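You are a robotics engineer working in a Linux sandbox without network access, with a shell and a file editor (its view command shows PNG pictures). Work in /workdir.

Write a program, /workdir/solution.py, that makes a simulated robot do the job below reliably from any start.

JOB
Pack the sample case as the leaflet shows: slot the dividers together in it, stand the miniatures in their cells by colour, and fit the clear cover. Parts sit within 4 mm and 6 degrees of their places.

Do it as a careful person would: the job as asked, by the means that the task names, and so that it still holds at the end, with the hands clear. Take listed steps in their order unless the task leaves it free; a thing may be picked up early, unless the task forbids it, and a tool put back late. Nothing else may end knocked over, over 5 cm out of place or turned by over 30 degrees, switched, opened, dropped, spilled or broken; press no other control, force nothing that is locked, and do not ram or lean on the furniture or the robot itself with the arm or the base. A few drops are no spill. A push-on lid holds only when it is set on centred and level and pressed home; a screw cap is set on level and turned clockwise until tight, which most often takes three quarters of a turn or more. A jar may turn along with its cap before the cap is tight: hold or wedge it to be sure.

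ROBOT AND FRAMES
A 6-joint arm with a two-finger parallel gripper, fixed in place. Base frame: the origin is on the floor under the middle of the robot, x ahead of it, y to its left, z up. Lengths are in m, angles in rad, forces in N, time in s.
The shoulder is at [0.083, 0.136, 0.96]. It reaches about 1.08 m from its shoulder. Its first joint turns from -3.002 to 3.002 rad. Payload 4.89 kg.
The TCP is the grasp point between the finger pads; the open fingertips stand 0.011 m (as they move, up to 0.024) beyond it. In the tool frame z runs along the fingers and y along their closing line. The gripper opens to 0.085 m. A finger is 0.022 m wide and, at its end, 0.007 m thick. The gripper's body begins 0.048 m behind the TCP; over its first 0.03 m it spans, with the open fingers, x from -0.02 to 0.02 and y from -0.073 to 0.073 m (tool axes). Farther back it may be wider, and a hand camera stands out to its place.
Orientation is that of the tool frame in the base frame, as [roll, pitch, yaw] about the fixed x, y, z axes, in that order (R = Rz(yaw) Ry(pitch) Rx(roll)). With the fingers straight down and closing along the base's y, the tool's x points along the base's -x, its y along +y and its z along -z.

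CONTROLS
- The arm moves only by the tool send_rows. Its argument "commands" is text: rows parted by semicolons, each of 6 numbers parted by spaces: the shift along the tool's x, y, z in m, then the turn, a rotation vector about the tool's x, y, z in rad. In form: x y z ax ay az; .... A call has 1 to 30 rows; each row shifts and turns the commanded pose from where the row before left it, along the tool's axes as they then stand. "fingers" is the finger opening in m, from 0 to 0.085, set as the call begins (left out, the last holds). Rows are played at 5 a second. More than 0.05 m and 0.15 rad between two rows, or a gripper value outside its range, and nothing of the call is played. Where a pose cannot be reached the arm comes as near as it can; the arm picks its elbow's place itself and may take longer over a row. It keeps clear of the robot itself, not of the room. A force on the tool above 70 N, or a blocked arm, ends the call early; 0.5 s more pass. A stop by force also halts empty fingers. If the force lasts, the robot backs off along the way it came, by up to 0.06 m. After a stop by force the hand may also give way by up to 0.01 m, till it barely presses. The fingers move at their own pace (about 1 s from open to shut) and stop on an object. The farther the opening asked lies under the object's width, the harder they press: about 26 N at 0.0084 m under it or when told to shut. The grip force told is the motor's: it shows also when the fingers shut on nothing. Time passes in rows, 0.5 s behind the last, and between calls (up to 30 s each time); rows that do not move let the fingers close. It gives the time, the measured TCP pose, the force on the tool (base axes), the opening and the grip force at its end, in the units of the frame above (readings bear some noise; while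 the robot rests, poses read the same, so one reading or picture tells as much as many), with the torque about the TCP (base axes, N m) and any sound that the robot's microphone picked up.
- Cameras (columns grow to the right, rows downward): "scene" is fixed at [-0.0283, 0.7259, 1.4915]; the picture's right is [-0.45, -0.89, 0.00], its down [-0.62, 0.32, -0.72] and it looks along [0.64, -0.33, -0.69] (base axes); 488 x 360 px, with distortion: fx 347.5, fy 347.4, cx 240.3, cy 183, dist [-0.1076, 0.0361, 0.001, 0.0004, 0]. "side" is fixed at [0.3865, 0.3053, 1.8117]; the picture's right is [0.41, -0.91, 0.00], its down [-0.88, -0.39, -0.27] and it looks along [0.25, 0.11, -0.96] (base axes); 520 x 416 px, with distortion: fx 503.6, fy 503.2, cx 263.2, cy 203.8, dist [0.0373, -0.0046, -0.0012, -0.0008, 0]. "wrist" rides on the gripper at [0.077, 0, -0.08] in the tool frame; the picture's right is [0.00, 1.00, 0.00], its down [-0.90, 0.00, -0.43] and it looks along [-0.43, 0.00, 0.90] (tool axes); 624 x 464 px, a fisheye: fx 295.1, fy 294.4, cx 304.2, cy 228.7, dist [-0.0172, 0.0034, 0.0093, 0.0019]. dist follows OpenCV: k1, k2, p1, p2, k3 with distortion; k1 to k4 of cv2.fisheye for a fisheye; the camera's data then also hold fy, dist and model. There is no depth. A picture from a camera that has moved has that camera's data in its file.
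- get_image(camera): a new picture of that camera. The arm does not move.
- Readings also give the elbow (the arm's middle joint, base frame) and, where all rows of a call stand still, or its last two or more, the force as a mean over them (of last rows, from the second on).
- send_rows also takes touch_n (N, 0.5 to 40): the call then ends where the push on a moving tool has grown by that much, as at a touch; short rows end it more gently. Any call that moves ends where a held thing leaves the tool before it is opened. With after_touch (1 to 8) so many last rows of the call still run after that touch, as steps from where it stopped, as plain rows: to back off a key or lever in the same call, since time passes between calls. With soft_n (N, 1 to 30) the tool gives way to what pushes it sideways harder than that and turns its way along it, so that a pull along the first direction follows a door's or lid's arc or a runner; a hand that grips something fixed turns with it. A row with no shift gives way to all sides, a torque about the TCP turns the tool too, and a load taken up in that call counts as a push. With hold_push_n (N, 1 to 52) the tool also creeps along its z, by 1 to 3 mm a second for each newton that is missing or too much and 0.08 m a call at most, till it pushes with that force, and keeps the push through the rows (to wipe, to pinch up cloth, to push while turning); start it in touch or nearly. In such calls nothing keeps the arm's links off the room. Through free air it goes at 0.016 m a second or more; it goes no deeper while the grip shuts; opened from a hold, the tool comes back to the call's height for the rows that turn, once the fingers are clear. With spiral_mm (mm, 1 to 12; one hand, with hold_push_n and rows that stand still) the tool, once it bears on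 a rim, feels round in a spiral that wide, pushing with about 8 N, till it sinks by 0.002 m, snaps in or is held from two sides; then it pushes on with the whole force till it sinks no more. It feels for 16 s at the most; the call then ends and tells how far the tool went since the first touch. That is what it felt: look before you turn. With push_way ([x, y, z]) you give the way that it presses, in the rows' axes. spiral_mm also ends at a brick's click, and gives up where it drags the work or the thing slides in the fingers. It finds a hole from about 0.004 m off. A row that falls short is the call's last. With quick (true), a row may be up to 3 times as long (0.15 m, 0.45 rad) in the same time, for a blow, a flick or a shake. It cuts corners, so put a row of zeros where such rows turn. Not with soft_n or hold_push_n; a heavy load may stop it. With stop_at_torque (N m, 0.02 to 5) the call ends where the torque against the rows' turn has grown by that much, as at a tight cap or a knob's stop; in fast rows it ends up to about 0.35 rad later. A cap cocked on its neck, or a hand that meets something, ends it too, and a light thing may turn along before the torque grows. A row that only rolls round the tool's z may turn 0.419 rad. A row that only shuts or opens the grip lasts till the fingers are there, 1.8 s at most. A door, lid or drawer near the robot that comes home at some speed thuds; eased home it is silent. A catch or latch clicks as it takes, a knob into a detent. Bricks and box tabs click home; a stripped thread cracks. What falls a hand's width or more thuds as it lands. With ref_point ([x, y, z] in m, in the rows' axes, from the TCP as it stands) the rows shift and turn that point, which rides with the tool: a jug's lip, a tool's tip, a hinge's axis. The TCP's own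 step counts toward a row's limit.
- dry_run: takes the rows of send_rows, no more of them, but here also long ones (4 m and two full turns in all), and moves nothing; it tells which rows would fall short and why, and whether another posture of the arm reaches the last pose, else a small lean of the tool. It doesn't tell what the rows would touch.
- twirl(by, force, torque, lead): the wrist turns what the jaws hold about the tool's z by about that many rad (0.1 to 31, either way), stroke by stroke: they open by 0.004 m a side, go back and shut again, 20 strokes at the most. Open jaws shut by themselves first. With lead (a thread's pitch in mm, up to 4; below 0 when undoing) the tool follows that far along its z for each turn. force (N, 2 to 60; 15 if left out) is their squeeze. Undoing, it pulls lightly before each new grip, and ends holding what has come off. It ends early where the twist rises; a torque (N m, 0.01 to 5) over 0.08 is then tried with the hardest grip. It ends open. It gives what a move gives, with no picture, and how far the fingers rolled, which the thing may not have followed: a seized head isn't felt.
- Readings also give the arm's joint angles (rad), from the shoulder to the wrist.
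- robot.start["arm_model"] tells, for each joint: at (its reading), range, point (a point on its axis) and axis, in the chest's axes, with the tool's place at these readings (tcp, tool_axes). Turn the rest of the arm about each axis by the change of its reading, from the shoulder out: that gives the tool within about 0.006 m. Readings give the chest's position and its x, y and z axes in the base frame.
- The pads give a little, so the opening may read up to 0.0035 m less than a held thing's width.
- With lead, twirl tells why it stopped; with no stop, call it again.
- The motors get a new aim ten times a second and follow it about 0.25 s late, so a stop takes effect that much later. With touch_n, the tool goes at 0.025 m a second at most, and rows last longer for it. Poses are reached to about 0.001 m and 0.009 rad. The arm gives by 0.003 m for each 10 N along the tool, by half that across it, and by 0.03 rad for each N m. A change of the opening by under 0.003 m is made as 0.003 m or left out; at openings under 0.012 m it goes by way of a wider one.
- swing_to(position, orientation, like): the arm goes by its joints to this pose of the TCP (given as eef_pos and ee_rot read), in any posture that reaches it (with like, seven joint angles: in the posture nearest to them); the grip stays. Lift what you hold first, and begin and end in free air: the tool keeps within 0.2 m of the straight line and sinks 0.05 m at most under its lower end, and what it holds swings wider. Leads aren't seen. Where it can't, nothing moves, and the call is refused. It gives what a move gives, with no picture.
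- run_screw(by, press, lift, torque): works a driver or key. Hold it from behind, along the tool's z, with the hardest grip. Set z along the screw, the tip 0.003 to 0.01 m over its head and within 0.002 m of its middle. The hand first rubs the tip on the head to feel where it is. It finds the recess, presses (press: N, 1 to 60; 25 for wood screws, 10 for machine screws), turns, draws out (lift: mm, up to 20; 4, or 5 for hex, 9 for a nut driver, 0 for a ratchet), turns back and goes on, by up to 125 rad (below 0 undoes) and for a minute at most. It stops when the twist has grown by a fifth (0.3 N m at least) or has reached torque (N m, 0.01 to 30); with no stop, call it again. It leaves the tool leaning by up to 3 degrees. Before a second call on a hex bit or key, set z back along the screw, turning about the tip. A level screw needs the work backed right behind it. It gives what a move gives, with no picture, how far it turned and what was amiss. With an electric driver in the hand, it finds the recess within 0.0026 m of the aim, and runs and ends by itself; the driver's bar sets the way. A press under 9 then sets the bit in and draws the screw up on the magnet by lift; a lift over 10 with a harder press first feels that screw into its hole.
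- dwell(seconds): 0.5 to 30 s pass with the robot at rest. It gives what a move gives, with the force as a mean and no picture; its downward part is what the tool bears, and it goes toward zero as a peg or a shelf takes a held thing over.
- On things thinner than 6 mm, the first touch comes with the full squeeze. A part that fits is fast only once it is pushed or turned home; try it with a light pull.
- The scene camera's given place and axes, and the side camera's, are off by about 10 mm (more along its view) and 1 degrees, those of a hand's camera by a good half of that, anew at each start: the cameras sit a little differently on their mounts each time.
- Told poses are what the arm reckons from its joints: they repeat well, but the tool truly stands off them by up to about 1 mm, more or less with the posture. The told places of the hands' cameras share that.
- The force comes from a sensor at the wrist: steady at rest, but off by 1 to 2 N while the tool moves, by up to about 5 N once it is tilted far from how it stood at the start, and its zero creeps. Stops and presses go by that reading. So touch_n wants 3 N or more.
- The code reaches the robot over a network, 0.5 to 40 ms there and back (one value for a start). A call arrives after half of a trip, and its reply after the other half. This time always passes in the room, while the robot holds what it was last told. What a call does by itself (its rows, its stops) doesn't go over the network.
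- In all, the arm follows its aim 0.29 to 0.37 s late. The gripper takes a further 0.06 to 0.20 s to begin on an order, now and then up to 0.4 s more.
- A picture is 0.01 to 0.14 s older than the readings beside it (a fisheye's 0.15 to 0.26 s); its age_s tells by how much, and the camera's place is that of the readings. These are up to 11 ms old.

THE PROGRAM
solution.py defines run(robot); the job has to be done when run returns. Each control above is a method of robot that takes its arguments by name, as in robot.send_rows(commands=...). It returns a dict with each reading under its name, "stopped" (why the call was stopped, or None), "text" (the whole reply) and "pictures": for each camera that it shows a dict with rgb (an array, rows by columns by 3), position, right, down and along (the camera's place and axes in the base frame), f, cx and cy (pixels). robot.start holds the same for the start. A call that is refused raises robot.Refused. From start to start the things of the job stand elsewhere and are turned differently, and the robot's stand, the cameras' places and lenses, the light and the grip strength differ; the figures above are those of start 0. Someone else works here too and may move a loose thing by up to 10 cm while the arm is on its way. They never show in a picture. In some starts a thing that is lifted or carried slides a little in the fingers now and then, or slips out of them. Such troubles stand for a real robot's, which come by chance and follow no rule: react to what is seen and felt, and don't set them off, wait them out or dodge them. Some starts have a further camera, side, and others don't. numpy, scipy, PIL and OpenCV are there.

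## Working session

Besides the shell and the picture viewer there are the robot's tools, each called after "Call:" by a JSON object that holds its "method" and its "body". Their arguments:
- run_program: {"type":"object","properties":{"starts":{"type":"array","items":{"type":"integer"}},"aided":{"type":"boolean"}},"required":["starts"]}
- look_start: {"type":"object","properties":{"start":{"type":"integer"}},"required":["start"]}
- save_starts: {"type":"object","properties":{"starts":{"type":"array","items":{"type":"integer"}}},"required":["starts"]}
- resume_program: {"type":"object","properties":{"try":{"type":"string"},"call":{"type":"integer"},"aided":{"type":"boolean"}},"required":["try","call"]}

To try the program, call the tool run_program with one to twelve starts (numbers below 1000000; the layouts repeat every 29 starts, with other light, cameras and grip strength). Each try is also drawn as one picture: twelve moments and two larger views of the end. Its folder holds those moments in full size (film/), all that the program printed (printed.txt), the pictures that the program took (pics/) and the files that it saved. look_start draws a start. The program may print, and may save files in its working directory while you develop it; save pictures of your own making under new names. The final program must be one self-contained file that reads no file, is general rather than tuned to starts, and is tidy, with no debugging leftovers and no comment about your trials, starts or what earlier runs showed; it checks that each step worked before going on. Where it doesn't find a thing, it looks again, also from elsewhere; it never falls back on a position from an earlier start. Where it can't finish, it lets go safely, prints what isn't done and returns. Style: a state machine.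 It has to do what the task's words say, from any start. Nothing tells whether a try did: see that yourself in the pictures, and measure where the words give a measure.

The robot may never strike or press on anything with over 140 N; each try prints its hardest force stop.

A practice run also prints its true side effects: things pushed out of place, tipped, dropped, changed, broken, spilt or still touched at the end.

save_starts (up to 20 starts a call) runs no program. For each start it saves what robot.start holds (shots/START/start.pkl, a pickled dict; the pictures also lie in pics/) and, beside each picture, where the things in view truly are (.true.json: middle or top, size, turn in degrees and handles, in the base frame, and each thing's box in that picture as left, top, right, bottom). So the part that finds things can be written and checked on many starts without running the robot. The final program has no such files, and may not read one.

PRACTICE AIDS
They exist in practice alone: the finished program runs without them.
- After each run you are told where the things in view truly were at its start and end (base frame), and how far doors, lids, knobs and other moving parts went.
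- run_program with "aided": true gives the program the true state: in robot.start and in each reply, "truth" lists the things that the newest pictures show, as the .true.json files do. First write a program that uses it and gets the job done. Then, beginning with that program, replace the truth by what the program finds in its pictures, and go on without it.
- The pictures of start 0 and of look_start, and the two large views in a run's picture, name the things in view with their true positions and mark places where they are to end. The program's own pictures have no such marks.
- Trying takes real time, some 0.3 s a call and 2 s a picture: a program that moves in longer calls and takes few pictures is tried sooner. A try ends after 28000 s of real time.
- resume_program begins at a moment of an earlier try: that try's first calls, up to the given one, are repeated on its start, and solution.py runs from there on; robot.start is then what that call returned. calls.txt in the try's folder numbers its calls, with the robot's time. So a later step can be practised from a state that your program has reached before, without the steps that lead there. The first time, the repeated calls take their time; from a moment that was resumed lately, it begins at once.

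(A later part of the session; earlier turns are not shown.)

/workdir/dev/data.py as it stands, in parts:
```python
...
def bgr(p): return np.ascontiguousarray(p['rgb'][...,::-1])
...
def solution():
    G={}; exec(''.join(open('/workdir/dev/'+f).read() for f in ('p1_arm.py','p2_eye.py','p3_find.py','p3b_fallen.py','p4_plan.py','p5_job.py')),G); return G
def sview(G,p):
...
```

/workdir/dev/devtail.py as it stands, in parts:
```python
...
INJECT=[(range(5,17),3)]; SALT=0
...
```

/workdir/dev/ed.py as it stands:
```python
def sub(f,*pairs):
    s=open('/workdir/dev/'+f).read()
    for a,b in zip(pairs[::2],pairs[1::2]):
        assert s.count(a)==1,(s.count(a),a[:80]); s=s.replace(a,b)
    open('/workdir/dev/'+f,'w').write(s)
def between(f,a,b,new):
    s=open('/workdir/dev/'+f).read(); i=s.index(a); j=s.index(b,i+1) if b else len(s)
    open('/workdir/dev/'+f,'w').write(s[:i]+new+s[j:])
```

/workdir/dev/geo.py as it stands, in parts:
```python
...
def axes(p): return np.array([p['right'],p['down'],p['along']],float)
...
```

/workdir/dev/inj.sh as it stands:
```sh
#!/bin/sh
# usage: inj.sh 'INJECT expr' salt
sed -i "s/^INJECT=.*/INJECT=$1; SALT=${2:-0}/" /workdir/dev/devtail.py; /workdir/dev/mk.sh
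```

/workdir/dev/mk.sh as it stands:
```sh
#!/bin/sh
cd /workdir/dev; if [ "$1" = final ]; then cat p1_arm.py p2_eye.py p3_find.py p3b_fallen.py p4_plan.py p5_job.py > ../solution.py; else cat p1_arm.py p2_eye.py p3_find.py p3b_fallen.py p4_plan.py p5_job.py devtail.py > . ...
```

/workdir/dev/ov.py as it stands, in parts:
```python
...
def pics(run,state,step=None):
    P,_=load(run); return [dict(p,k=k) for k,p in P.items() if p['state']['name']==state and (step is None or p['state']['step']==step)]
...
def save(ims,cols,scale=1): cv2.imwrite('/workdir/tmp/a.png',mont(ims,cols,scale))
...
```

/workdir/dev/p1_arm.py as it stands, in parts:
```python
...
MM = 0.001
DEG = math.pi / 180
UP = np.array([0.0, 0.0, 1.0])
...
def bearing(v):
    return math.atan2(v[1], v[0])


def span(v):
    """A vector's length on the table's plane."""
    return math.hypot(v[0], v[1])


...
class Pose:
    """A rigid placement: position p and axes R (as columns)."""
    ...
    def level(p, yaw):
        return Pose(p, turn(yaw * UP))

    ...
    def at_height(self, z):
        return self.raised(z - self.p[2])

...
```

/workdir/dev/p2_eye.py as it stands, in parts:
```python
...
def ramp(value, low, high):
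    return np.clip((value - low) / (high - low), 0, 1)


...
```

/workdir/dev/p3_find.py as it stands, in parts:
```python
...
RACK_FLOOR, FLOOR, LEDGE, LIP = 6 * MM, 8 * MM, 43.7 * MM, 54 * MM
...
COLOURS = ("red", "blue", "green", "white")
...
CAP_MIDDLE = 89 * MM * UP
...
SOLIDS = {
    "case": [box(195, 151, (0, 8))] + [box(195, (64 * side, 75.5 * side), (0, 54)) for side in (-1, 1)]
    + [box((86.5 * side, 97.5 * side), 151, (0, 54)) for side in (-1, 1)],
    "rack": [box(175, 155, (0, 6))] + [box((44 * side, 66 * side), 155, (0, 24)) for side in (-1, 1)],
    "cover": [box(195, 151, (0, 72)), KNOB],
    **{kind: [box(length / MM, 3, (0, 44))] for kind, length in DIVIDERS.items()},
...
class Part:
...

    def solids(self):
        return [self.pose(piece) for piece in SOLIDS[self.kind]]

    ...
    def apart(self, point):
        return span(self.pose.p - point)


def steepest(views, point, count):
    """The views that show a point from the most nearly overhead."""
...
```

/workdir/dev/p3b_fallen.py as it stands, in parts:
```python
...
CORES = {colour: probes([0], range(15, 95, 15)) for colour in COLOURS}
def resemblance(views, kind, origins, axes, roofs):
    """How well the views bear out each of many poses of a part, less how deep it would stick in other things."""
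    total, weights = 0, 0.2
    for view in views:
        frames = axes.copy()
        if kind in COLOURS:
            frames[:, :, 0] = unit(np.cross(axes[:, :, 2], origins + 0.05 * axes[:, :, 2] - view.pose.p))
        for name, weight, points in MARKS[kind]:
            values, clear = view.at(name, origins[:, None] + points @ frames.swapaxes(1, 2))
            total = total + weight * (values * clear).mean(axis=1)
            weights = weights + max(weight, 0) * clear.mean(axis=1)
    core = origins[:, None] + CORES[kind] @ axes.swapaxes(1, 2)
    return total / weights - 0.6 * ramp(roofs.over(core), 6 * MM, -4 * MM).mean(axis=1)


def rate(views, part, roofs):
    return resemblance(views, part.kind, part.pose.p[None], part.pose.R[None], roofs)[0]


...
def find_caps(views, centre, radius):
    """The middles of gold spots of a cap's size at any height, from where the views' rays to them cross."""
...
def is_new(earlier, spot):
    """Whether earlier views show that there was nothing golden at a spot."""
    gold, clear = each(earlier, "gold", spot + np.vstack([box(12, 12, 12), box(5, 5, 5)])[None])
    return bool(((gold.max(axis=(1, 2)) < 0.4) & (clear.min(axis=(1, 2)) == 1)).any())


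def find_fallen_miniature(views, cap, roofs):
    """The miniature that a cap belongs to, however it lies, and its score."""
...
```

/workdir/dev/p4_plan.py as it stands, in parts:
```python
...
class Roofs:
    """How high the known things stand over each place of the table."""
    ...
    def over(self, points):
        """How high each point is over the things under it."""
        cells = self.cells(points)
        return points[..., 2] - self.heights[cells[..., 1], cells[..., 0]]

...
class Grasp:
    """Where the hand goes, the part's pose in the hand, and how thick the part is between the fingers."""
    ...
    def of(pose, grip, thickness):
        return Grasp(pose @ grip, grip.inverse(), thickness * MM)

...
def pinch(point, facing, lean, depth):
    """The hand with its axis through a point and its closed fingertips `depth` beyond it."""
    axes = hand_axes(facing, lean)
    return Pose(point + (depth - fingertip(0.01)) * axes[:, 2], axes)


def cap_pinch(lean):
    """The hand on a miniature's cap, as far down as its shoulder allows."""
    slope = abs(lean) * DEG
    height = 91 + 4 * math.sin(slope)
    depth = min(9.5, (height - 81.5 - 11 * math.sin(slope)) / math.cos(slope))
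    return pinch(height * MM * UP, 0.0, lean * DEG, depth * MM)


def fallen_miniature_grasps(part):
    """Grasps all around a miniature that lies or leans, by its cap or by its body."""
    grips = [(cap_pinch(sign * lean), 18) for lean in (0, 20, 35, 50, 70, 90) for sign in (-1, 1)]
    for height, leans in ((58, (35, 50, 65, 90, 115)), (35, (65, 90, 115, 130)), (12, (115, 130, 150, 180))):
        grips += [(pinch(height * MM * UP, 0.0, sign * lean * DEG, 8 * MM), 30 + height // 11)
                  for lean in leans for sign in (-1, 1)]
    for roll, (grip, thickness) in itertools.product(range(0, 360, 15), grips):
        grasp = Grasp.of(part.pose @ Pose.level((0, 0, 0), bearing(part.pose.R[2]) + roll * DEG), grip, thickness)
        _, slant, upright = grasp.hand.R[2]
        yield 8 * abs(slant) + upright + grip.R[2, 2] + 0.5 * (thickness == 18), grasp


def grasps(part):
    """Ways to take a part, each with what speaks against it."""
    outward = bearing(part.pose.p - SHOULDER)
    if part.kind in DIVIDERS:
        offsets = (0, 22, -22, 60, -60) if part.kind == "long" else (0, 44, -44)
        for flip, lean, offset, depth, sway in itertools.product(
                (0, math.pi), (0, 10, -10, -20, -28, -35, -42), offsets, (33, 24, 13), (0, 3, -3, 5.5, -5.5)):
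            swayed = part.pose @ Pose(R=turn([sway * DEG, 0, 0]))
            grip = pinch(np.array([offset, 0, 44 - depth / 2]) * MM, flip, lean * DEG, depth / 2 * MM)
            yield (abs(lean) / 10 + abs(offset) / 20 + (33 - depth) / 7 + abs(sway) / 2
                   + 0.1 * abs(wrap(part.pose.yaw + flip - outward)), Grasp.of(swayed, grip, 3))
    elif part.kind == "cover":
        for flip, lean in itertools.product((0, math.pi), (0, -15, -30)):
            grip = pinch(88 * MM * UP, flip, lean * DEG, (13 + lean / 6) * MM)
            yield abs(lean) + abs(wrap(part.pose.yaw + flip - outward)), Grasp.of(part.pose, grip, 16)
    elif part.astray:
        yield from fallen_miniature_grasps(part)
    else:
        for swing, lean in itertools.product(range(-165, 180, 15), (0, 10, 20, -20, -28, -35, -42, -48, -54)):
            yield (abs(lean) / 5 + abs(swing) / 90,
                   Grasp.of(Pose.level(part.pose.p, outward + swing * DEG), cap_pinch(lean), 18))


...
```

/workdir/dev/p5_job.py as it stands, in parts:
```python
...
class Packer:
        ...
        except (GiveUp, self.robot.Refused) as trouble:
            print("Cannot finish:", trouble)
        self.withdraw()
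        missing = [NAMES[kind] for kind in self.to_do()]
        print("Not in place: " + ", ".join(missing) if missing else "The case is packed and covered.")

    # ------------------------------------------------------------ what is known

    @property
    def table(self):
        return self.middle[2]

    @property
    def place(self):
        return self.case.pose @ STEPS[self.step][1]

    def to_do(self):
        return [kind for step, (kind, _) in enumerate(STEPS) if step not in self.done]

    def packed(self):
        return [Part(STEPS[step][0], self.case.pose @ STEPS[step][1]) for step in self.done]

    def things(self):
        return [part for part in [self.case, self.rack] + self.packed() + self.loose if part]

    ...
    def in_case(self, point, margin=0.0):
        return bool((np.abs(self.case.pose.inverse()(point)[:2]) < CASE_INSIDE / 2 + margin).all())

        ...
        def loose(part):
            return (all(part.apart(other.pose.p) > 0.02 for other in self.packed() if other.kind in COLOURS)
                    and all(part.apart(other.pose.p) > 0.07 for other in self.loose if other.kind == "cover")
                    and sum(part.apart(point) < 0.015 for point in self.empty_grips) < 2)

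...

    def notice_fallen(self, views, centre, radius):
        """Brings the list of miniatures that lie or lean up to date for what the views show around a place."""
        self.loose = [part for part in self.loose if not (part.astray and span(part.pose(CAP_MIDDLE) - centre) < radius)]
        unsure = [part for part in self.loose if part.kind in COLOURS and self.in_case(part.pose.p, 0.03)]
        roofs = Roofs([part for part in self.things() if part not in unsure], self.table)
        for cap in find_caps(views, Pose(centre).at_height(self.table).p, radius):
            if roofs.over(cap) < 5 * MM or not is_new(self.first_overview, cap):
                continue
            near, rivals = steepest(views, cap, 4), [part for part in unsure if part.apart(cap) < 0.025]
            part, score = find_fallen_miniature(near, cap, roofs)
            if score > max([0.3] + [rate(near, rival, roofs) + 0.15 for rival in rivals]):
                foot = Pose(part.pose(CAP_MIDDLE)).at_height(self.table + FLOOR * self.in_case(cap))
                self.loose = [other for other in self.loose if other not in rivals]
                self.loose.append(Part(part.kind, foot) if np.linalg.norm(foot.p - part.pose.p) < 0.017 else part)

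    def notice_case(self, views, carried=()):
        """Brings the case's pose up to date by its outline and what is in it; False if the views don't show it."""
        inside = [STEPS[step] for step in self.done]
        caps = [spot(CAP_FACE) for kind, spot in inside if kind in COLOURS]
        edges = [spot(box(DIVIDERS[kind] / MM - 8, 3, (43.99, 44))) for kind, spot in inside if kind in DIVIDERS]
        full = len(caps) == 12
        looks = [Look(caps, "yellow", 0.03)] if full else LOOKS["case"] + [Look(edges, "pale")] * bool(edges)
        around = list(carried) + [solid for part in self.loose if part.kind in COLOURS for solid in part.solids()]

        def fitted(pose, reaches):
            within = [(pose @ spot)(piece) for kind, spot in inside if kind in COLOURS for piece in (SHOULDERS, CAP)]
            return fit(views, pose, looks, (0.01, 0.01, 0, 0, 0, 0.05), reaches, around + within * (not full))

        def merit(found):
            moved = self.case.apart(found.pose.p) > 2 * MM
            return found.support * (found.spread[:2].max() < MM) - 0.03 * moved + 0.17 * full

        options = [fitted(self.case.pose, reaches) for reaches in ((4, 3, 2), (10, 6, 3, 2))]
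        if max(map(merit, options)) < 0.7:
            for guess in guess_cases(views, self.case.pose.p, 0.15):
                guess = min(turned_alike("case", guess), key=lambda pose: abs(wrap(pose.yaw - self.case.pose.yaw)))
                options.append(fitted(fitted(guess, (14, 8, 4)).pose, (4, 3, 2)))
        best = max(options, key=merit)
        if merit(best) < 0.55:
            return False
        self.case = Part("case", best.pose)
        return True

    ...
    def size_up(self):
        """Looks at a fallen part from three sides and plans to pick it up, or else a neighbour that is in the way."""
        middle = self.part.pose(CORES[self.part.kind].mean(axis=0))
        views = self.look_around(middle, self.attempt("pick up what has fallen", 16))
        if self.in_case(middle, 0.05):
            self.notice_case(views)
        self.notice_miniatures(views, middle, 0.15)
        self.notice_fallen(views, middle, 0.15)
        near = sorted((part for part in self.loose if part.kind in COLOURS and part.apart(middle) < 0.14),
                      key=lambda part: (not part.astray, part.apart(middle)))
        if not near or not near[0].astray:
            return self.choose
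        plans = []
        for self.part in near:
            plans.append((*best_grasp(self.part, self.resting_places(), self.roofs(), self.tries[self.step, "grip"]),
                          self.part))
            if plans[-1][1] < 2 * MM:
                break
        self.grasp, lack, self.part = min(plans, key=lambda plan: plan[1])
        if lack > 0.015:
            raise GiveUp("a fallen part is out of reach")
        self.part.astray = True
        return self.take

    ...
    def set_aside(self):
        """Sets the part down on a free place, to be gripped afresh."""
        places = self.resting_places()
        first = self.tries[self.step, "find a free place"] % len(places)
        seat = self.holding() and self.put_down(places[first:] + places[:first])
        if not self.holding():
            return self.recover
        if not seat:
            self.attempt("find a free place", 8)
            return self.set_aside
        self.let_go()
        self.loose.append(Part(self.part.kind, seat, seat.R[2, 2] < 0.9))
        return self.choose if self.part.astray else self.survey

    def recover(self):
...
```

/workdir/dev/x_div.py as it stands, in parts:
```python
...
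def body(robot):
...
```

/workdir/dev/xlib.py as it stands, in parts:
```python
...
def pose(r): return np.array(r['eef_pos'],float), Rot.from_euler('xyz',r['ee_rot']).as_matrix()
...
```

Call:
{"method": "run_program", "body": {"starts": [14,23,25,26], "aided": true}}

```text
start 14: the program ran to its end; ended at 858 s after 468 calls; force stops 0; side effects: none; picture: runs/013_start14/film.png
truly, at the start (base frame, m): sample case middle [0.59, 0.408, 0.767], turned -66.0 degrees; long divider middle [0.834, 0.269, 0.768], turned -45.0 degrees; long divider middle [0.856, 0.29, 0.768], turned -45.0 degrees; short divider middle [0.771, 0.205, 0.768], turned -45.0 degrees; short divider middle [0.792, 0.226, 0.768], turned -45.0 degrees; short divider middle [0.813, 0.247, 0.768], turned -45.0 degrees; red miniature middle [0.361, 0.643, 0.789], turned -3.0 degrees; red miniature middle [0.227, 0.641, 0.789], turned -92.0 degrees; red miniature middle [0.45, 0.506, 0.789], turned -95.0 degrees; blue miniature middle [0.153, 0.573, 0.789], turned 118.0 degrees; blue miniature middle [0.233, 0.499, 0.789], turned -129.0 degrees; blue miniature middle [0.512, 0.668, 0.789], turned -67.0 degrees; green miniature middle [0.26, 0.703, 0.789], turned 67.0 degrees; green miniature middle [0.544, 0.584, 0.789], turned -53.0 degrees; green miniature middle [0.405, 0.568, 0.789], turned -42.0 degrees; white miniature middle [0.414, 0.781, 0.789], turned -164.0 degrees
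truly, at the end (base frame, m): sample case middle [0.591, 0.41, 0.767], turned -66.0 degrees; long divider middle [0.571, 0.401, 0.77], turned 114.0 degrees; long divider middle [0.611, 0.419, 0.77], turned 114.0 degrees; short divider middle [0.591, 0.41, 0.77], turned 25.0 degrees; short divider middle [0.573, 0.45, 0.77], turned 25.0 degrees; short divider middle [0.609, 0.37, 0.77], turned 25.0 degrees; red miniature middle [0.564, 0.471, 0.797], turned -43.0 degrees; red miniature middle [0.604, 0.488, 0.797], turned -143.0 degrees; red miniature middle [0.525, 0.453, 0.797], turned -105.0 degrees; blue miniature middle [0.622, 0.45, 0.797], turned 33.0 degrees; blue miniature middle [0.583, 0.431, 0.797], turned -176.0 degrees; blue miniature middle [0.542, 0.412, 0.797], turned -99.0 degrees; green miniature middle [0.641, 0.409, 0.797], turned 18.0 degrees; green miniature middle [0.56, 0.373, 0.797], turned -79.0 degrees; green miniature middle [0.602, 0.39, 0.797], turned -76.0 degrees; white miniature middle [0.659, 0.369, 0.797], turned 152.0 degrees
drops {5: 0.97, 10: 0.48, 16: 0.97}
The case is packed and covered.
calls 468 pics 110 real 595 repeats {'surveyNone': 2, 'carry0': 2, 'carry1': 2, 'carry2': 3, 'carry3': 2, 'carry4': 2, 'approach10': 2, 'take10': 2, 'carry10': 2, 'choose10': 2, 'approach14': 2, 'take14': 2, 'carry14': 2, 'choose14': 2}

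start 23: the program ran to its end; ended at 1134 s after 598 calls; force stops 0; side effects: none; picture: runs/013_start23/film.png
truly, at the start (base frame, m): sample case middle [0.632, 0.396, 0.767], turned -38.0 degrees; long divider middle [0.87, 0.304, 0.768], turned -45.0 degrees; long divider middle [0.891, 0.326, 0.768], turned -45.0 degrees; short divider middle [0.806, 0.241, 0.768], turned -45.0 degrees; short divider middle [0.827, 0.262, 0.768], turned -45.0 degrees; short divider middle [0.848, 0.283, 0.768], turned -45.0 degrees; red miniature middle [0.439, 0.657, 0.789], turned 176.0 degrees; red miniature middle [0.244, 0.639, 0.789], turned 46.0 degrees; red miniature middle [0.521, 0.548, 0.789], turned -60.0 degrees; blue miniature middle [0.167, 0.639, 0.789], turned 45.0 degrees; blue miniature middle [0.242, 0.539, 0.789], turned 0.0 degrees; blue miniature middle [0.511, 0.706, 0.789], turned -49.0 degrees; green miniature middle [0.293, 0.695, 0.789], turned 60.0 degrees; green miniature middle [0.547, 0.619, 0.789], turned 39.0 degrees; green miniature middle [0.45, 0.428, 0.789], turned 97.0 degrees; white miniature middle [0.496, 0.83, 0.789], turned -45.0 degrees
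truly, at the end (base frame, m): sample case middle [0.631, 0.396, 0.767], turned -37.0 degrees; long divider middle [0.618, 0.378, 0.77], turned -37.0 degrees; long divider middle [0.645, 0.413, 0.77], turned -37.0 degrees; short divider middle [0.631, 0.396, 0.77], turned 53.0 degrees; short divider middle [0.596, 0.422, 0.77], turned 52.0 degrees; short divider middle [0.666, 0.369, 0.77], turned 52.0 degrees; red miniature middle [0.579, 0.435, 0.797], turned 137.0 degrees; red miniature middle [0.607, 0.473, 0.797], turned 10.0 degrees; red miniature middle [0.554, 0.402, 0.797], turned -87.0 degrees; blue miniature middle [0.642, 0.445, 0.797], turned -12.0 degrees; blue miniature middle [0.613, 0.41, 0.797], turned -62.0 degrees; blue miniature middle [0.588, 0.375, 0.797], turned -95.0 degrees; green miniature middle [0.65, 0.385, 0.797], turned 11.0 degrees; green miniature middle [0.676, 0.418, 0.797], turned 125.0 degrees; green miniature middle [0.623, 0.348, 0.797], turned 71.0 degrees; white miniature middle [0.71, 0.391, 0.797], turned -86.0 degrees
drops {5: 0.74, 12: 0.67, 14: 0.64}
The case is packed and covered.
calls 598 pics 138 real 754 repeats {'surveyNone': 2, 'carry0': 2, 'carry1': 2, 'carry2': 2, 'carry3': 2, 'carry4': 2, 'approach6': 2, 'take6': 7, 'carry6': 2, 'stand_in6': 2, 'check_miniature6': 2, 'choose6': 7, 'approach8': 2, 'take8': 2, 'carry8': 2, 'stand_in8': 2, 'check_miniature8': 2, 'choose8': 2, 'approach9': 2, 'take9': 2, 'carry9': 2, 'stand_in9': 2, 'check_miniature9': 2, 'choose9': 2, 'approach12': 2, 'take12': 2, 'carry12': 2, 'choose12': 2, 'size_up6': 5, 'approach14': 2, 'take14': 3, 'carry14': 2, 'choose14': 4, 'size_up14': 2, 'choose16': 2}

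start 25: the program ran to its end; ended at 806 s after 448 calls; force stops 0; side effects: none; picture: runs/013_start25/film.png
truly, at the start (base frame, m): sample case middle [0.612, 0.267, 0.767], turned -88.0 degrees; long divider middle [0.905, 0.198, 0.768], turned -45.0 degrees; long divider middle [0.933, 0.212, 0.768], turned -44.0 degrees; short divider middle [0.841, 0.134, 0.768], turned -45.0 degrees; short divider middle [0.863, 0.156, 0.768], turned -45.0 degrees; short divider middle [0.884, 0.177, 0.768], turned -45.0 degrees; red miniature middle [0.51, 0.502, 0.789], turned 71.0 degrees; red miniature middle [0.354, 0.529, 0.789], turned 78.0 degrees; red miniature middle [0.536, 0.443, 0.789], turned -136.0 degrees; blue miniature middle [0.263, 0.552, 0.789], turned -163.0 degrees; blue miniature middle [0.325, 0.414, 0.789], turned -41.0 degrees; blue miniature middle [0.566, 0.603, 0.789], turned 69.0 degrees; green miniature middle [0.39, 0.635, 0.789], turned -35.0 degrees; green miniature middle [0.654, 0.507, 0.789], turned -131.0 degrees; green miniature middle [0.483, 0.401, 0.789], turned -129.0 degrees; white miniature middle [0.333, 0.599, 0.789], turned 28.0 degrees
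truly, at the end (base frame, m): sample case middle [0.614, 0.267, 0.767], turned -88.0 degrees; long divider middle [0.593, 0.266, 0.77], turned 92.0 degrees; long divider middle [0.636, 0.268, 0.77], turned 92.0 degrees; short divider middle [0.615, 0.267, 0.77], turned 3.0 degrees; short divider middle [0.613, 0.311, 0.77], turned 2.0 degrees; short divider middle [0.616, 0.223, 0.77], turned 2.0 degrees; red miniature middle [0.613, 0.332, 0.797], turned 40.0 degrees; red miniature middle [0.657, 0.336, 0.797], turned 34.0 degrees; red miniature middle [0.569, 0.332, 0.797], turned -161.0 degrees; blue miniature middle [0.658, 0.291, 0.797], turned 145.0 degrees; blue miniature middle [0.57, 0.288, 0.797], turned -81.0 degrees; blue miniature middle [0.614, 0.29, 0.797], turned 36.0 degrees; green miniature middle [0.66, 0.248, 0.797], turned -80.0 degrees; green miniature middle [0.616, 0.247, 0.797], turned -154.0 degrees; green miniature middle [0.572, 0.244, 0.797], turned -155.0 degrees; white miniature middle [0.661, 0.204, 0.797], turned -37.0 degrees
drops {5: 0.28, 6: 0.87, 15: 1.0}
The case is packed and covered.
calls 448 pics 98 real 557 repeats {'surveyNone': 2, 'carry0': 2, 'carry1': 2, 'carry2': 2, 'carry3': 2, 'carry4': 2, 'approach5': 2, 'take5': 2, 'carry5': 2, 'choose5': 2, 'approach10': 2, 'choose10': 2, 'approach11': 2, 'choose11': 2, 'approach16': 2, 'choose16': 2}

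start 26: the program ran to its end; ended at 1113 s after 580 calls; force stops 0; side effects: none; picture: runs/013_start26/film.png
truly, at the start (base frame, m): sample case middle [0.596, 0.517, 0.767], turned -108.0 degrees; long divider middle [0.87, 0.375, 0.768], turned -45.0 degrees; long divider middle [0.891, 0.396, 0.768], turned -45.0 degrees; short divider middle [0.806, 0.311, 0.768], turned -45.0 degrees; short divider middle [0.827, 0.332, 0.768], turned -45.0 degrees; short divider middle [0.849, 0.354, 0.768], turned -45.0 degrees; red miniature middle [0.423, 0.703, 0.789], turned -44.0 degrees; red miniature middle [0.265, 0.744, 0.789], turned 91.0 degrees; red miniature middle [0.464, 0.62, 0.789], turned 10.0 degrees; blue miniature middle [0.235, 0.662, 0.789], turned -7.0 degrees; blue miniature middle [0.253, 0.578, 0.789], turned -30.0 degrees; blue miniature middle [0.467, 0.759, 0.789], turned -108.0 degrees; green miniature middle [0.39, 0.777, 0.789], turned -22.0 degrees; green miniature middle [0.535, 0.733, 0.789], turned 89.0 degrees; green miniature middle [0.389, 0.487, 0.789], turned 153.0 degrees; white miniature middle [0.311, 0.836, 0.789], turned 35.0 degrees
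truly, at the end (base frame, m): sample case middle [0.598, 0.518, 0.767], turned -108.0 degrees; long divider middle [0.577, 0.525, 0.77], turned 72.0 degrees; long divider middle [0.619, 0.512, 0.77], turned 72.0 degrees; short divider middle [0.598, 0.518, 0.77], turned -18.0 degrees; short divider middle [0.584, 0.477, 0.77], turned -18.0 degrees; short divider middle [0.612, 0.56, 0.77], turned -18.0 degrees; red miniature middle [0.618, 0.582, 0.797], turned -65.0 degrees; red miniature middle [0.66, 0.567, 0.797], turned 43.0 degrees; red miniature middle [0.577, 0.595, 0.797], turned -5.0 degrees; blue miniature middle [0.647, 0.526, 0.797], turned -56.0 degrees; blue miniature middle [0.606, 0.539, 0.797], turned -59.0 degrees; blue miniature middle [0.564, 0.554, 0.797], turned -128.0 degrees; green miniature middle [0.591, 0.498, 0.797], turned -62.0 degrees; green miniature middle [0.549, 0.513, 0.797], turned 74.0 degrees; green miniature middle [0.634, 0.484, 0.797], turned -138.0 degrees; white miniature middle [0.619, 0.442, 0.797], turned -56.0 degrees
drops {11: 0.56, 13: 0.76, 16: 0.56}
The case is packed and covered.
calls 580 pics 129 real 719 repeats {'surveyNone': 2, 'carry0': 2, 'carry1': 2, 'carry2': 2, 'carry3': 2, 'carry4': 2, 'approach11': 2, 'take11': 5, 'carry11': 2, 'choose11': 6, 'size_up11': 4, 'set_aside11': 3, 'approach12': 2, 'choose12': 2, 'approach13': 2, 'take13': 3, 'carry13': 2, 'choose13': 3, 'approach16': 2, 'take16': 4, 'carry16': 2, 'choose16': 5, 'size_up16': 3}
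```

```bash
cd /workdir/dev; cat > f.sh <<'EOF'
#!/bin/sh
# usage: f.sh run step : the gist of one step
awk -v s="$2" '/^STATE/{on=($3==s)} on' /workdir/runs/$1/notes.txt | grep -E "STATE|fallen|grasp|INJECT|stopped|ease_down|'fingers': 0.0}|heard" | sed -e 's/stopped in row \([0-9]*\): the force on the tool changed.*/TOUCH r\1/' -e "s/{'touch_n': \([0-9.]*\)}/t\1/" -e 's/  */ /g' -e 's/^STATE \([a-z_]*\).*/@\1/' | cut -c1-110 | awk '/^@/{printf "%s ",$0; next} {print}'
EOF
chmod +x f.sh; ./f.sh 013_start23 6
```

```text
@approach @take  #229 t397 1 {'fingers': 0.0} [438.8 656.1 845. ] F [0.94 0.66 0.41] w18.9 
@carry @stand_in  #235 t410 5 t6.0 [578.6 435.9 853.1] F [ 1.4 -0.3 0.5] w18.9 TOUCH r5
 ease_down -> 0.1 mm
@check_miniature @choose @size_up  fallen blue 0.60 cap [621. 406. 841.] mid [621. 404. 805.] tilt 2
 fallen red 0.61 cap [576. 439. 841.] mid [574. 441. 804.] tilt 2
 fallen green 0.57 cap [591. 370. 841.] mid [596. 410. 845.] tilt 96
 fallen green 0.87 cap [567. 376. 834.] mid [590. 411. 836.] tilt 89
 grasp lack 0.0 thick 18 tilt 57 phi 50 slant -0.71
@take  #346 t622 9 t5.0 [566.6 359.7 872.1] F [0.7 0.2 3.5] w31.3 TOUCH r6
@choose @size_up  fallen red 0.57 cap [576. 441. 841.] mid [574. 441. 806.] tilt 3
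 fallen blue 0.65 cap [621. 408. 841.] mid [621. 405. 804.] tilt 3
 fallen blue 0.66 cap [588. 372. 848.] mid [590. 369. 802.] tilt 5
 fallen green 0.83 cap [567. 378. 834.] mid [590. 412. 837.] tilt 88
 grasp lack 0.0 thick 18 tilt 56 phi 50 slant 0.71
@take  #356 t648 8 t5.0 [563.7 361.8 868.1] F [-0.3 0. 2.6] w31.5 TOUCH r6
@choose @size_up  fallen red 0.64 cap [576. 442. 841.] mid [575. 443. 803.] tilt 3
 fallen blue 0.55 cap [621. 406. 848.] mid [634. 413. 884.] tilt 159
 fallen green 0.55 cap [588. 376. 841.] mid [599. 358. 876.] tilt 149
 fallen green 0.84 cap [564. 382. 841.] mid [591. 414. 837.] tilt 87
 grasp lack 0.1 thick 18 tilt 55 phi 50 slant 0.71
@take  #366 t673 9 t5.0 [564.4 364.5 871.7] F [0. 0.7 3.5] w30.4 TOUCH r6
@choose @size_up  fallen red 0.62 cap [577. 441. 841.] mid [574. 442. 804.] tilt 3
 fallen blue 0.62 cap [622. 408. 841.] mid [621. 405. 807.] tilt 2
 fallen green 0.58 cap [589. 375. 841.] mid [597. 414. 846.] tilt 94
 fallen green 0.80 cap [568. 381. 834.] mid [591. 413. 838.] tilt 87
 grasp lack 19.6 thick 18 tilt 22 phi 70 slant 0.26
 grasp lack 9.5 thick 31 tilt 25 phi 115 slant -0.26
 grasp lack 23.6 thick 18 tilt 48 phi 48 slant 0.00
 grasp lack 22.7 thick 18 tilt 48 phi 48 slant 0.00
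@take  #376 t696 8 t5.0 [601.5 456.8 870.7] F [-0.1 1.1 0.6] w48.3 TOUCH r8
@choose @size_up  fallen red 0.57 cap [575. 443. 841.] mid [562. 449. 879.] tilt 158
 fallen blue 0.65 cap [620. 407. 841.] mid [621. 405. 806.] tilt 2
 fallen blue 0.66 cap [587. 374. 848.] mid [589. 370. 801.] tilt 7
 fallen green 0.82 cap [566. 383. 841.] mid [590. 413. 838.] tilt 87
 grasp lack 8.1 thick 35 tilt 37 phi 50 slant -0.00
 grasp lack 14.5 thick 18 tilt 54 phi 54 slant 0.00
 grasp lack 15.5 thick 18 tilt 48 phi 48 slant 0.00
 grasp lack 14.5 thick 18 tilt 54 phi 54 slant 0.00
@take  #387 t726 8 t5.0 [579.5 398.5 853.5] F [ 0.6 -0.3 0.1] w52.4 TOUCH r8
 #388 t727 1 {'fingers': 0.0} [579.2 398.2 854.3] F [-0.53 0.58 2.54] w36.1 
@set_aside  #394 t743 6 t6.0 [163.6 623.9 811.5] F [0.3 0.6 2.5] w36.1 TOUCH r4
 ease_down -> 3.5 mm
@choose @approach @take  #401 t755 1 {'fingers': 0.0} [580. 437. 853.4] F [ 0.02 -0.02 -0.3 ] w18.9 
@carry @stand_in  #407 t767 5 t6.0 [579.4 435.6 853.3] F [ 1.2 -0.2 -0.1] w18.9 TOUCH r5
 ease_down -> -0.1 mm
@check_miniature @choose 
```

```bash
cd /workdir/dev; python3 - <<'EOF'
from ov import *
P=pics('013_start23','inspect')[-3:]+pics('013_start23','size_up',6)[:3]
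print([p['k'] for p in P]); 
for o in P[-1]['truth']:
    if 'mini' in o['name'] and abs(o['centre'][0]-0.63)<0.1 and abs(o['centre'][1]-0.4)<0.1: print(o['name'],o['centre'],o['tilt'])
save([bgr(p)[120:420,160:460] for p in P],3,1.1)
EOF
./f.sh 013_start23 12 | tail -12
```

```text
['131', '132', '133', '71', '72', '73']
red miniature [0.577, 0.439, 0.798] 4
red miniature [0.607, 0.473, 0.797] 0
red miniature [0.553, 0.402, 0.797] 0
blue miniature [0.641, 0.445, 0.797] 0
blue miniature [0.618, 0.407, 0.798] 4
blue miniature [0.589, 0.372, 0.798] 4
green miniature [0.59, 0.413, 0.837] 91
green miniature [0.623, 0.348, 0.797] 0
@approach @take  #313 t546 1 {'fingers': 0.0} [546.8 618.2 844.9] F [ 0.8 0.5 -0.04] w18.9 
@carry  INJECT drop at row 8 of 13
 #317 t553 1 {'fingers': 0.0} [649.4 382.6 970.5] F [ 0.6 0.87 -0.15] w0.0 
@recover @survey @take_stock  fallen green 0.72 cap [567. 378. 841.] mid [590. 411. 837.] tilt 92
@inspect  fallen red 0.53 cap [574. 441. 841.] mid [584. 458. 879.] tilt 150
 fallen blue 0.68 cap [619. 405. 848.] mid [620. 406. 806.] tilt 1
 fallen blue 0.67 cap [589. 372. 841.] mid [591. 368. 804.] tilt 2
 fallen green 0.83 cap [565. 378. 834.] mid [590. 412. 839.] tilt 91
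@choose @approach @take  #443 t823 1 {'fingers': 0.0} [292.8 694.3 845.8] F [ 0.83 0.23 -0.25] w18.4 
@carry @stand_in  #449 t837 5 t6.0 [649.4 383.8 853.7] F [ 1.2 0.4 -0.1] w18.4 TOUCH r5
 ease_down -> -0.1 mm
@check_miniature @choose 
```

View /workdir/tmp/a.png

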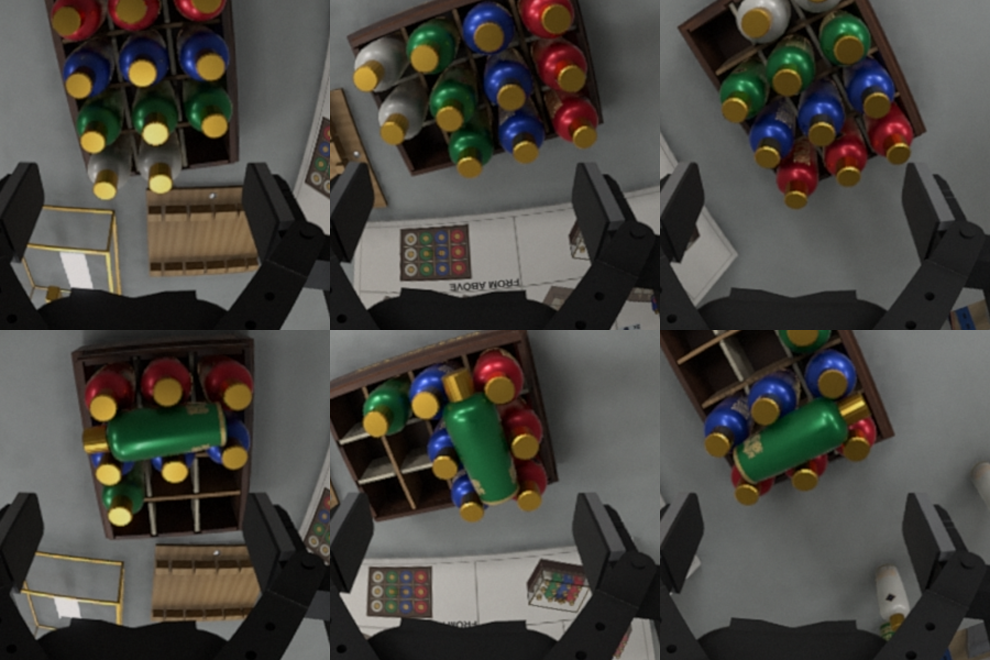

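```bash
cd /workdir/dev; for s in 11 16; do ./f.sh 013_start26 $s; echo; done;  ./f.sh 013_start23 14
```

```text
@approach @take  #281 t492 1 {'fingers': 0.0} [389.1 486.7 845.7] F [-0.38 0.02 0.12] w18.9 
@carry  INJECT drop at row 6 of 11
 #285 t498 1 {'fingers': 0.0} [549.2 511.4 970.7] F [-0.44 -0.19 -0.47] w0.0 
@recover @survey @take_stock  fallen green 0.83 cap [424. 547. 764.] mid [462. 531. 760.] tilt 87
@inspect @choose @size_up  fallen green 0.90 cap [426. 548. 764.] mid [461. 531. 756.] tilt 81
 grasp lack 0.0 thick 33 tilt 16 phi 65 slant 0.00
@take  #314 t564 1 {'fingers': 0.0} [469.9 527.5 768.7] F [-0.61 -0.32 0.18] w35.2 
@set_aside  #319 t575 6 t6.0 [238.1 670.3 770.8] F [-0.4 -0.2 0.5] w35.2 TOUCH r6
 ease_down -> -0.2 mm
@choose @size_up  fallen green 0.88 cap [226. 626. 764.] mid [238. 663. 757.] tilt 83
 fallen white 0.32 cap [328. 542. 855.] mid [312. 545. 877.] tilt 138
 grasp lack 0.0 thick 35 tilt 18 phi 65 slant 0.00
@take  #330 t599 1 {'fingers': 0.0} [233.9 650. 773.3] F [-0.44 -0.45 0.94] w36.5 
@set_aside  #335 t607 5 t6.0 [232.3 648.1 773. ] F [-0.2 -0.6 1.5] w36.5 TOUCH r5
 ease_down -> -0.1 mm
@choose @size_up  fallen green 0.90 cap [227. 625. 764.] mid [234. 663. 755.] tilt 81
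@choose @size_up  fallen green 0.86 cap [227. 626. 764.] mid [237. 664. 758.] tilt 85
 grasp lack 0.0 thick 35 tilt 35 phi 50 slant -0.00
@take  #352 t646 1 {'fingers': 0.0} [232.2 646.1 770.8] F [ 0.03 -0.54 1.72] w36.0 
@set_aside  #358 t662 5 t6.0 [253. 565.2 808.5] F [ 0.3 -0.4 2.4] w36.0 TOUCH r5
 ease_down -> -0.3 mm
@choose @approach @take  #366 t678 1 {'fingers': 0.0} [535.8 731.8 844.7] F [-0.28 0.3 0.18] w18.9 
@carry @stand_in  #372 t690 5 t6.0 [549.2 511.9 852.7] F [-0.4 -0.3 0.4] w18.9 TOUCH r5
 ease_down -> 0.0 mm
@check_miniature @choose 
@approach @take  #490 t920 1 {'fingers': 0.0} [312.3 835.6 845.9] F [-0.38 -0.32 -0.06] w18.9 
@carry  INJECT drop at row 10 of 19
 #493 t925 3 {'fingers': 0.05} [531. 533.3 971.6] F [ 0. -0.4 -0.2] w49.6 heard: thud
 #494 t927 1 {'fingers': 0.0} [530.7 533.4 971.2] F [ 0.08 -0.27 -0.28] w0.0 
@recover @survey @take_stock  fallen white 0.66 cap [370. 688. 771.] mid [399. 663. 763.] tilt 89
@inspect @choose @size_up  fallen white 0.83 cap [369. 693. 764.] mid [400. 664. 761.] tilt 88
 fallen white 0.42 cap [393. 663. 764.] mid [388. 661. 799.] tilt 170
 grasp lack 0.0 thick 33 tilt 42 phi 130 slant -0.08
@take  #523 t995 1 {'fingers': 0.0} [396.9 662. 824.8] F [ 0.06 1.69 -1.05] w0.0 
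@choose @size_up  fallen white 0.80 cap [370. 693. 764.] mid [400. 664. 761.] tilt 88
 fallen white 0.45 cap [391. 663. 771.] mid [419. 645. 759.] tilt 71
 grasp lack 0.0 thick 35 tilt 38 phi 50 slant -0.00
@take  #535 t1022 1 {'fingers': 0.0} [386.5 677.3 774.3] F [-0.85 -0.1 -0.85] w36.8 
@set_aside  #540 t1035 5 t6.0 [248.9 564.8 809.2] F [ 0.2 -0.8 3. ] w36.8 TOUCH r5
 ease_down -> 0.8 mm
@choose @size_up @choose @approach @take  #553 t1061 1 {'fingers': 0.0} [254.2 580.4 845.1] F [-0.24 -0.11 -0.1 ] w18.9 
@carry @stand_in  #559 t1074 5 t6.0 [618.6 441.3 853. ] F [ 0.2 -0.1 -0.2] w18.9 TOUCH r5
 ease_down -> -0.1 mm
@check_miniature @choose 
@approach @take  #471 t876 1 {'fingers': 0.0} [365.8 394. 845.5] F [ 1.09 -0.04 -0.29] w18.9 
@carry  INJECT drop at row 9 of 14
 #475 t882 1 {'fingers': 0.0} [655.7 321.5 971.2] F [ 0.96 0.33 -0.48] w0.0 
@recover @survey @take_stock  fallen white 0.59 cap [501. 237. 764.] mid [537. 254. 760.] tilt 90
@inspect @choose @size_up  fallen white 0.73 cap [500. 238. 764.] mid [536. 255. 759.] tilt 90
 fallen white 0.35 cap [617. 130. 820.] mid [645. 96. 824.] tilt 88
 grasp lack 0.0 thick 35 tilt 40 phi 50 slant -0.00
@take  #504 t947 1 {'fingers': 0.0} [518.5 246.6 771.9] F [-1.12 0.4 1.44] w36.3 
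@set_aside  #510 t961 5 t6.0 [168.4 626.2 809.2] F [0.3 0.3 2.3] w36.3 TOUCH r5
 ease_down -> 0.9 mm
@choose @size_up @choose @approach @take  #523 t987 1 {'fingers': 0.0} [381.7 579.4 845. ] F [0.59 0.26 0.71] w18.9 
@carry @stand_in  #529 t1000 5 t6.0 [656.4 320. 853.3] F [1.1 0.9 1.1] w18.9 TOUCH r5
 ease_down -> 0.3 mm
@check_miniature @choose 
```

```bash
cd /workdir/dev; python3 - <<'EOF'
from ed import *
sub('p3b_fallen.py','''    core = origins[:, None] + CORES[kind] @ axes.swapaxes(1, 2)
    return total / weights - 0.6 * ramp(roofs.over(core), 6 * MM, -4 * MM).mean(axis=1)''',
'''    gaps = roofs.over(origins[:, None] + CORES[kind] @ axes.swapaxes(1, 2))
    return total / weights - 0.6 * ramp(gaps, 6 * MM, -4 * MM).mean(axis=1) - 0.4 * ramp(gaps.min(axis=1), 0.025, 0.05)''',
'''less how deep it would stick in other things."""''','''unless it would float or stick in other things."""''')
between('p5_job.py','    def notice_fallen','    def notice_case','''    def notice_fallen(self, views, centre, radius):
        """Brings the list of miniatures that lie or lean up to date for what the views show around a place."""
        self.loose = [part for part in self.loose if not (part.astray and span(part.pose(CAP_MIDDLE) - centre) < radius)]
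        finds = []
        for cap in find_caps(views, Pose(centre).at_height(self.table).p, radius):
            rivals = [part for part in self.loose if part.kind in COLOURS and part.apart(cap) < 0.025
                      and self.in_case(part.pose.p, 0.03)]
            roofs, near = Roofs([part for part in self.things() if part not in rivals], self.table), steepest(views, cap, 4)
            if roofs.over(cap) > 5 * MM and is_new(self.first_overview, cap):
                part, score = find_fallen_miniature(near, cap, roofs)
                if score > max([0.38] + [rate(near, rival, roofs) + 0.15 for rival in rivals]):
                    finds.append((score, part, rivals))
        for _, part, rivals in sorted(finds, key=lambda find: -find[0]):
            self.loose = [other for other in self.loose if other not in rivals]
            foot = Pose(part.pose(CAP_MIDDLE)).at_height(self.table + FLOOR * self.in_case(part.pose.p))
            if all(np.linalg.norm(other.middle - part.middle) > 0.028 for other in self.loose):
                self.loose.append(Part(part.kind, foot) if np.linalg.norm(foot.p - part.pose.p) < 0.017 else part)

''')
sub('p5_job.py','''        middle = self.part.pose(CORES[self.part.kind].mean(axis=0))
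''','''        middle = self.part.middle
''','''        return self.choose if self.part.astray else self.survey
''','''        if not self.part.astray:
            return self.survey
        return self.inspect if self.in_case(self.part.middle, 0.03) else self.choose
''')
sub('p3_find.py','''    def solids(self):''','''    @property
    def middle(self):
        corners = np.vstack(SOLIDS[self.kind])
        return self.pose((corners.min(axis=0) + corners.max(axis=0)) / 2)

    def solids(self):''')
between('p4_plan.py','def fallen_miniature_grasps','def grasps','''def fallen_miniature_grasps(part):
    """Grasps all around a miniature that lies or leans, by its cap or by its body."""
    grips = [(0.5, cap_pinch(sign * lean), 18) for lean in (0, 20, 35, 50, 70, 90) for sign in (-1, 1)]
    for height, lean, sign, depth in itertools.product(
            range(60, 10, -8), (35, 50, 65, 90, 115, 130, 150, 180), (-1, 1), (8, 3)):
        if 95 - height <= lean <= 205 - 2 * height:
            grips.append((abs(height - 50) / 60 + (8 - depth) / 8,
                          pinch(height * MM * UP, 0.0, sign * lean * DEG, depth * MM), 30 + height // 11))
    for roll in range(0, 360, 15):
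        rolled = part.pose @ Pose.level((0, 0, 0), bearing(part.pose.R[2]) + roll * DEG)
        for cost, grip, thickness in grips if abs(rolled.R[2, 1]) < 0.3 else ():
            grasp = Grasp.of(rolled, grip, thickness)
            yield cost + 8 * abs(rolled.R[2, 1]) + grasp.hand.R[2, 2] + grip.R[2, 2], grasp


''')
EOF
python3 - <<'EOF'
for h in range(60,10,-8): print(h,[l for l in (35, 50, 65, 90, 115, 130, 150, 180) if 95-h<=l<=205-2*h])
EOF
```

```text
60 [35, 50, 65]
52 [50, 65, 90]
44 [65, 90, 115]
36 [65, 90, 115, 130]
28 [90, 115, 130]
20 [90, 115, 130, 150]
12 [90, 115, 130, 150, 180]
```

```bash
cd /workdir/dev; ./inj.sh '[]'
```

```text
1636 ../solution.py
```

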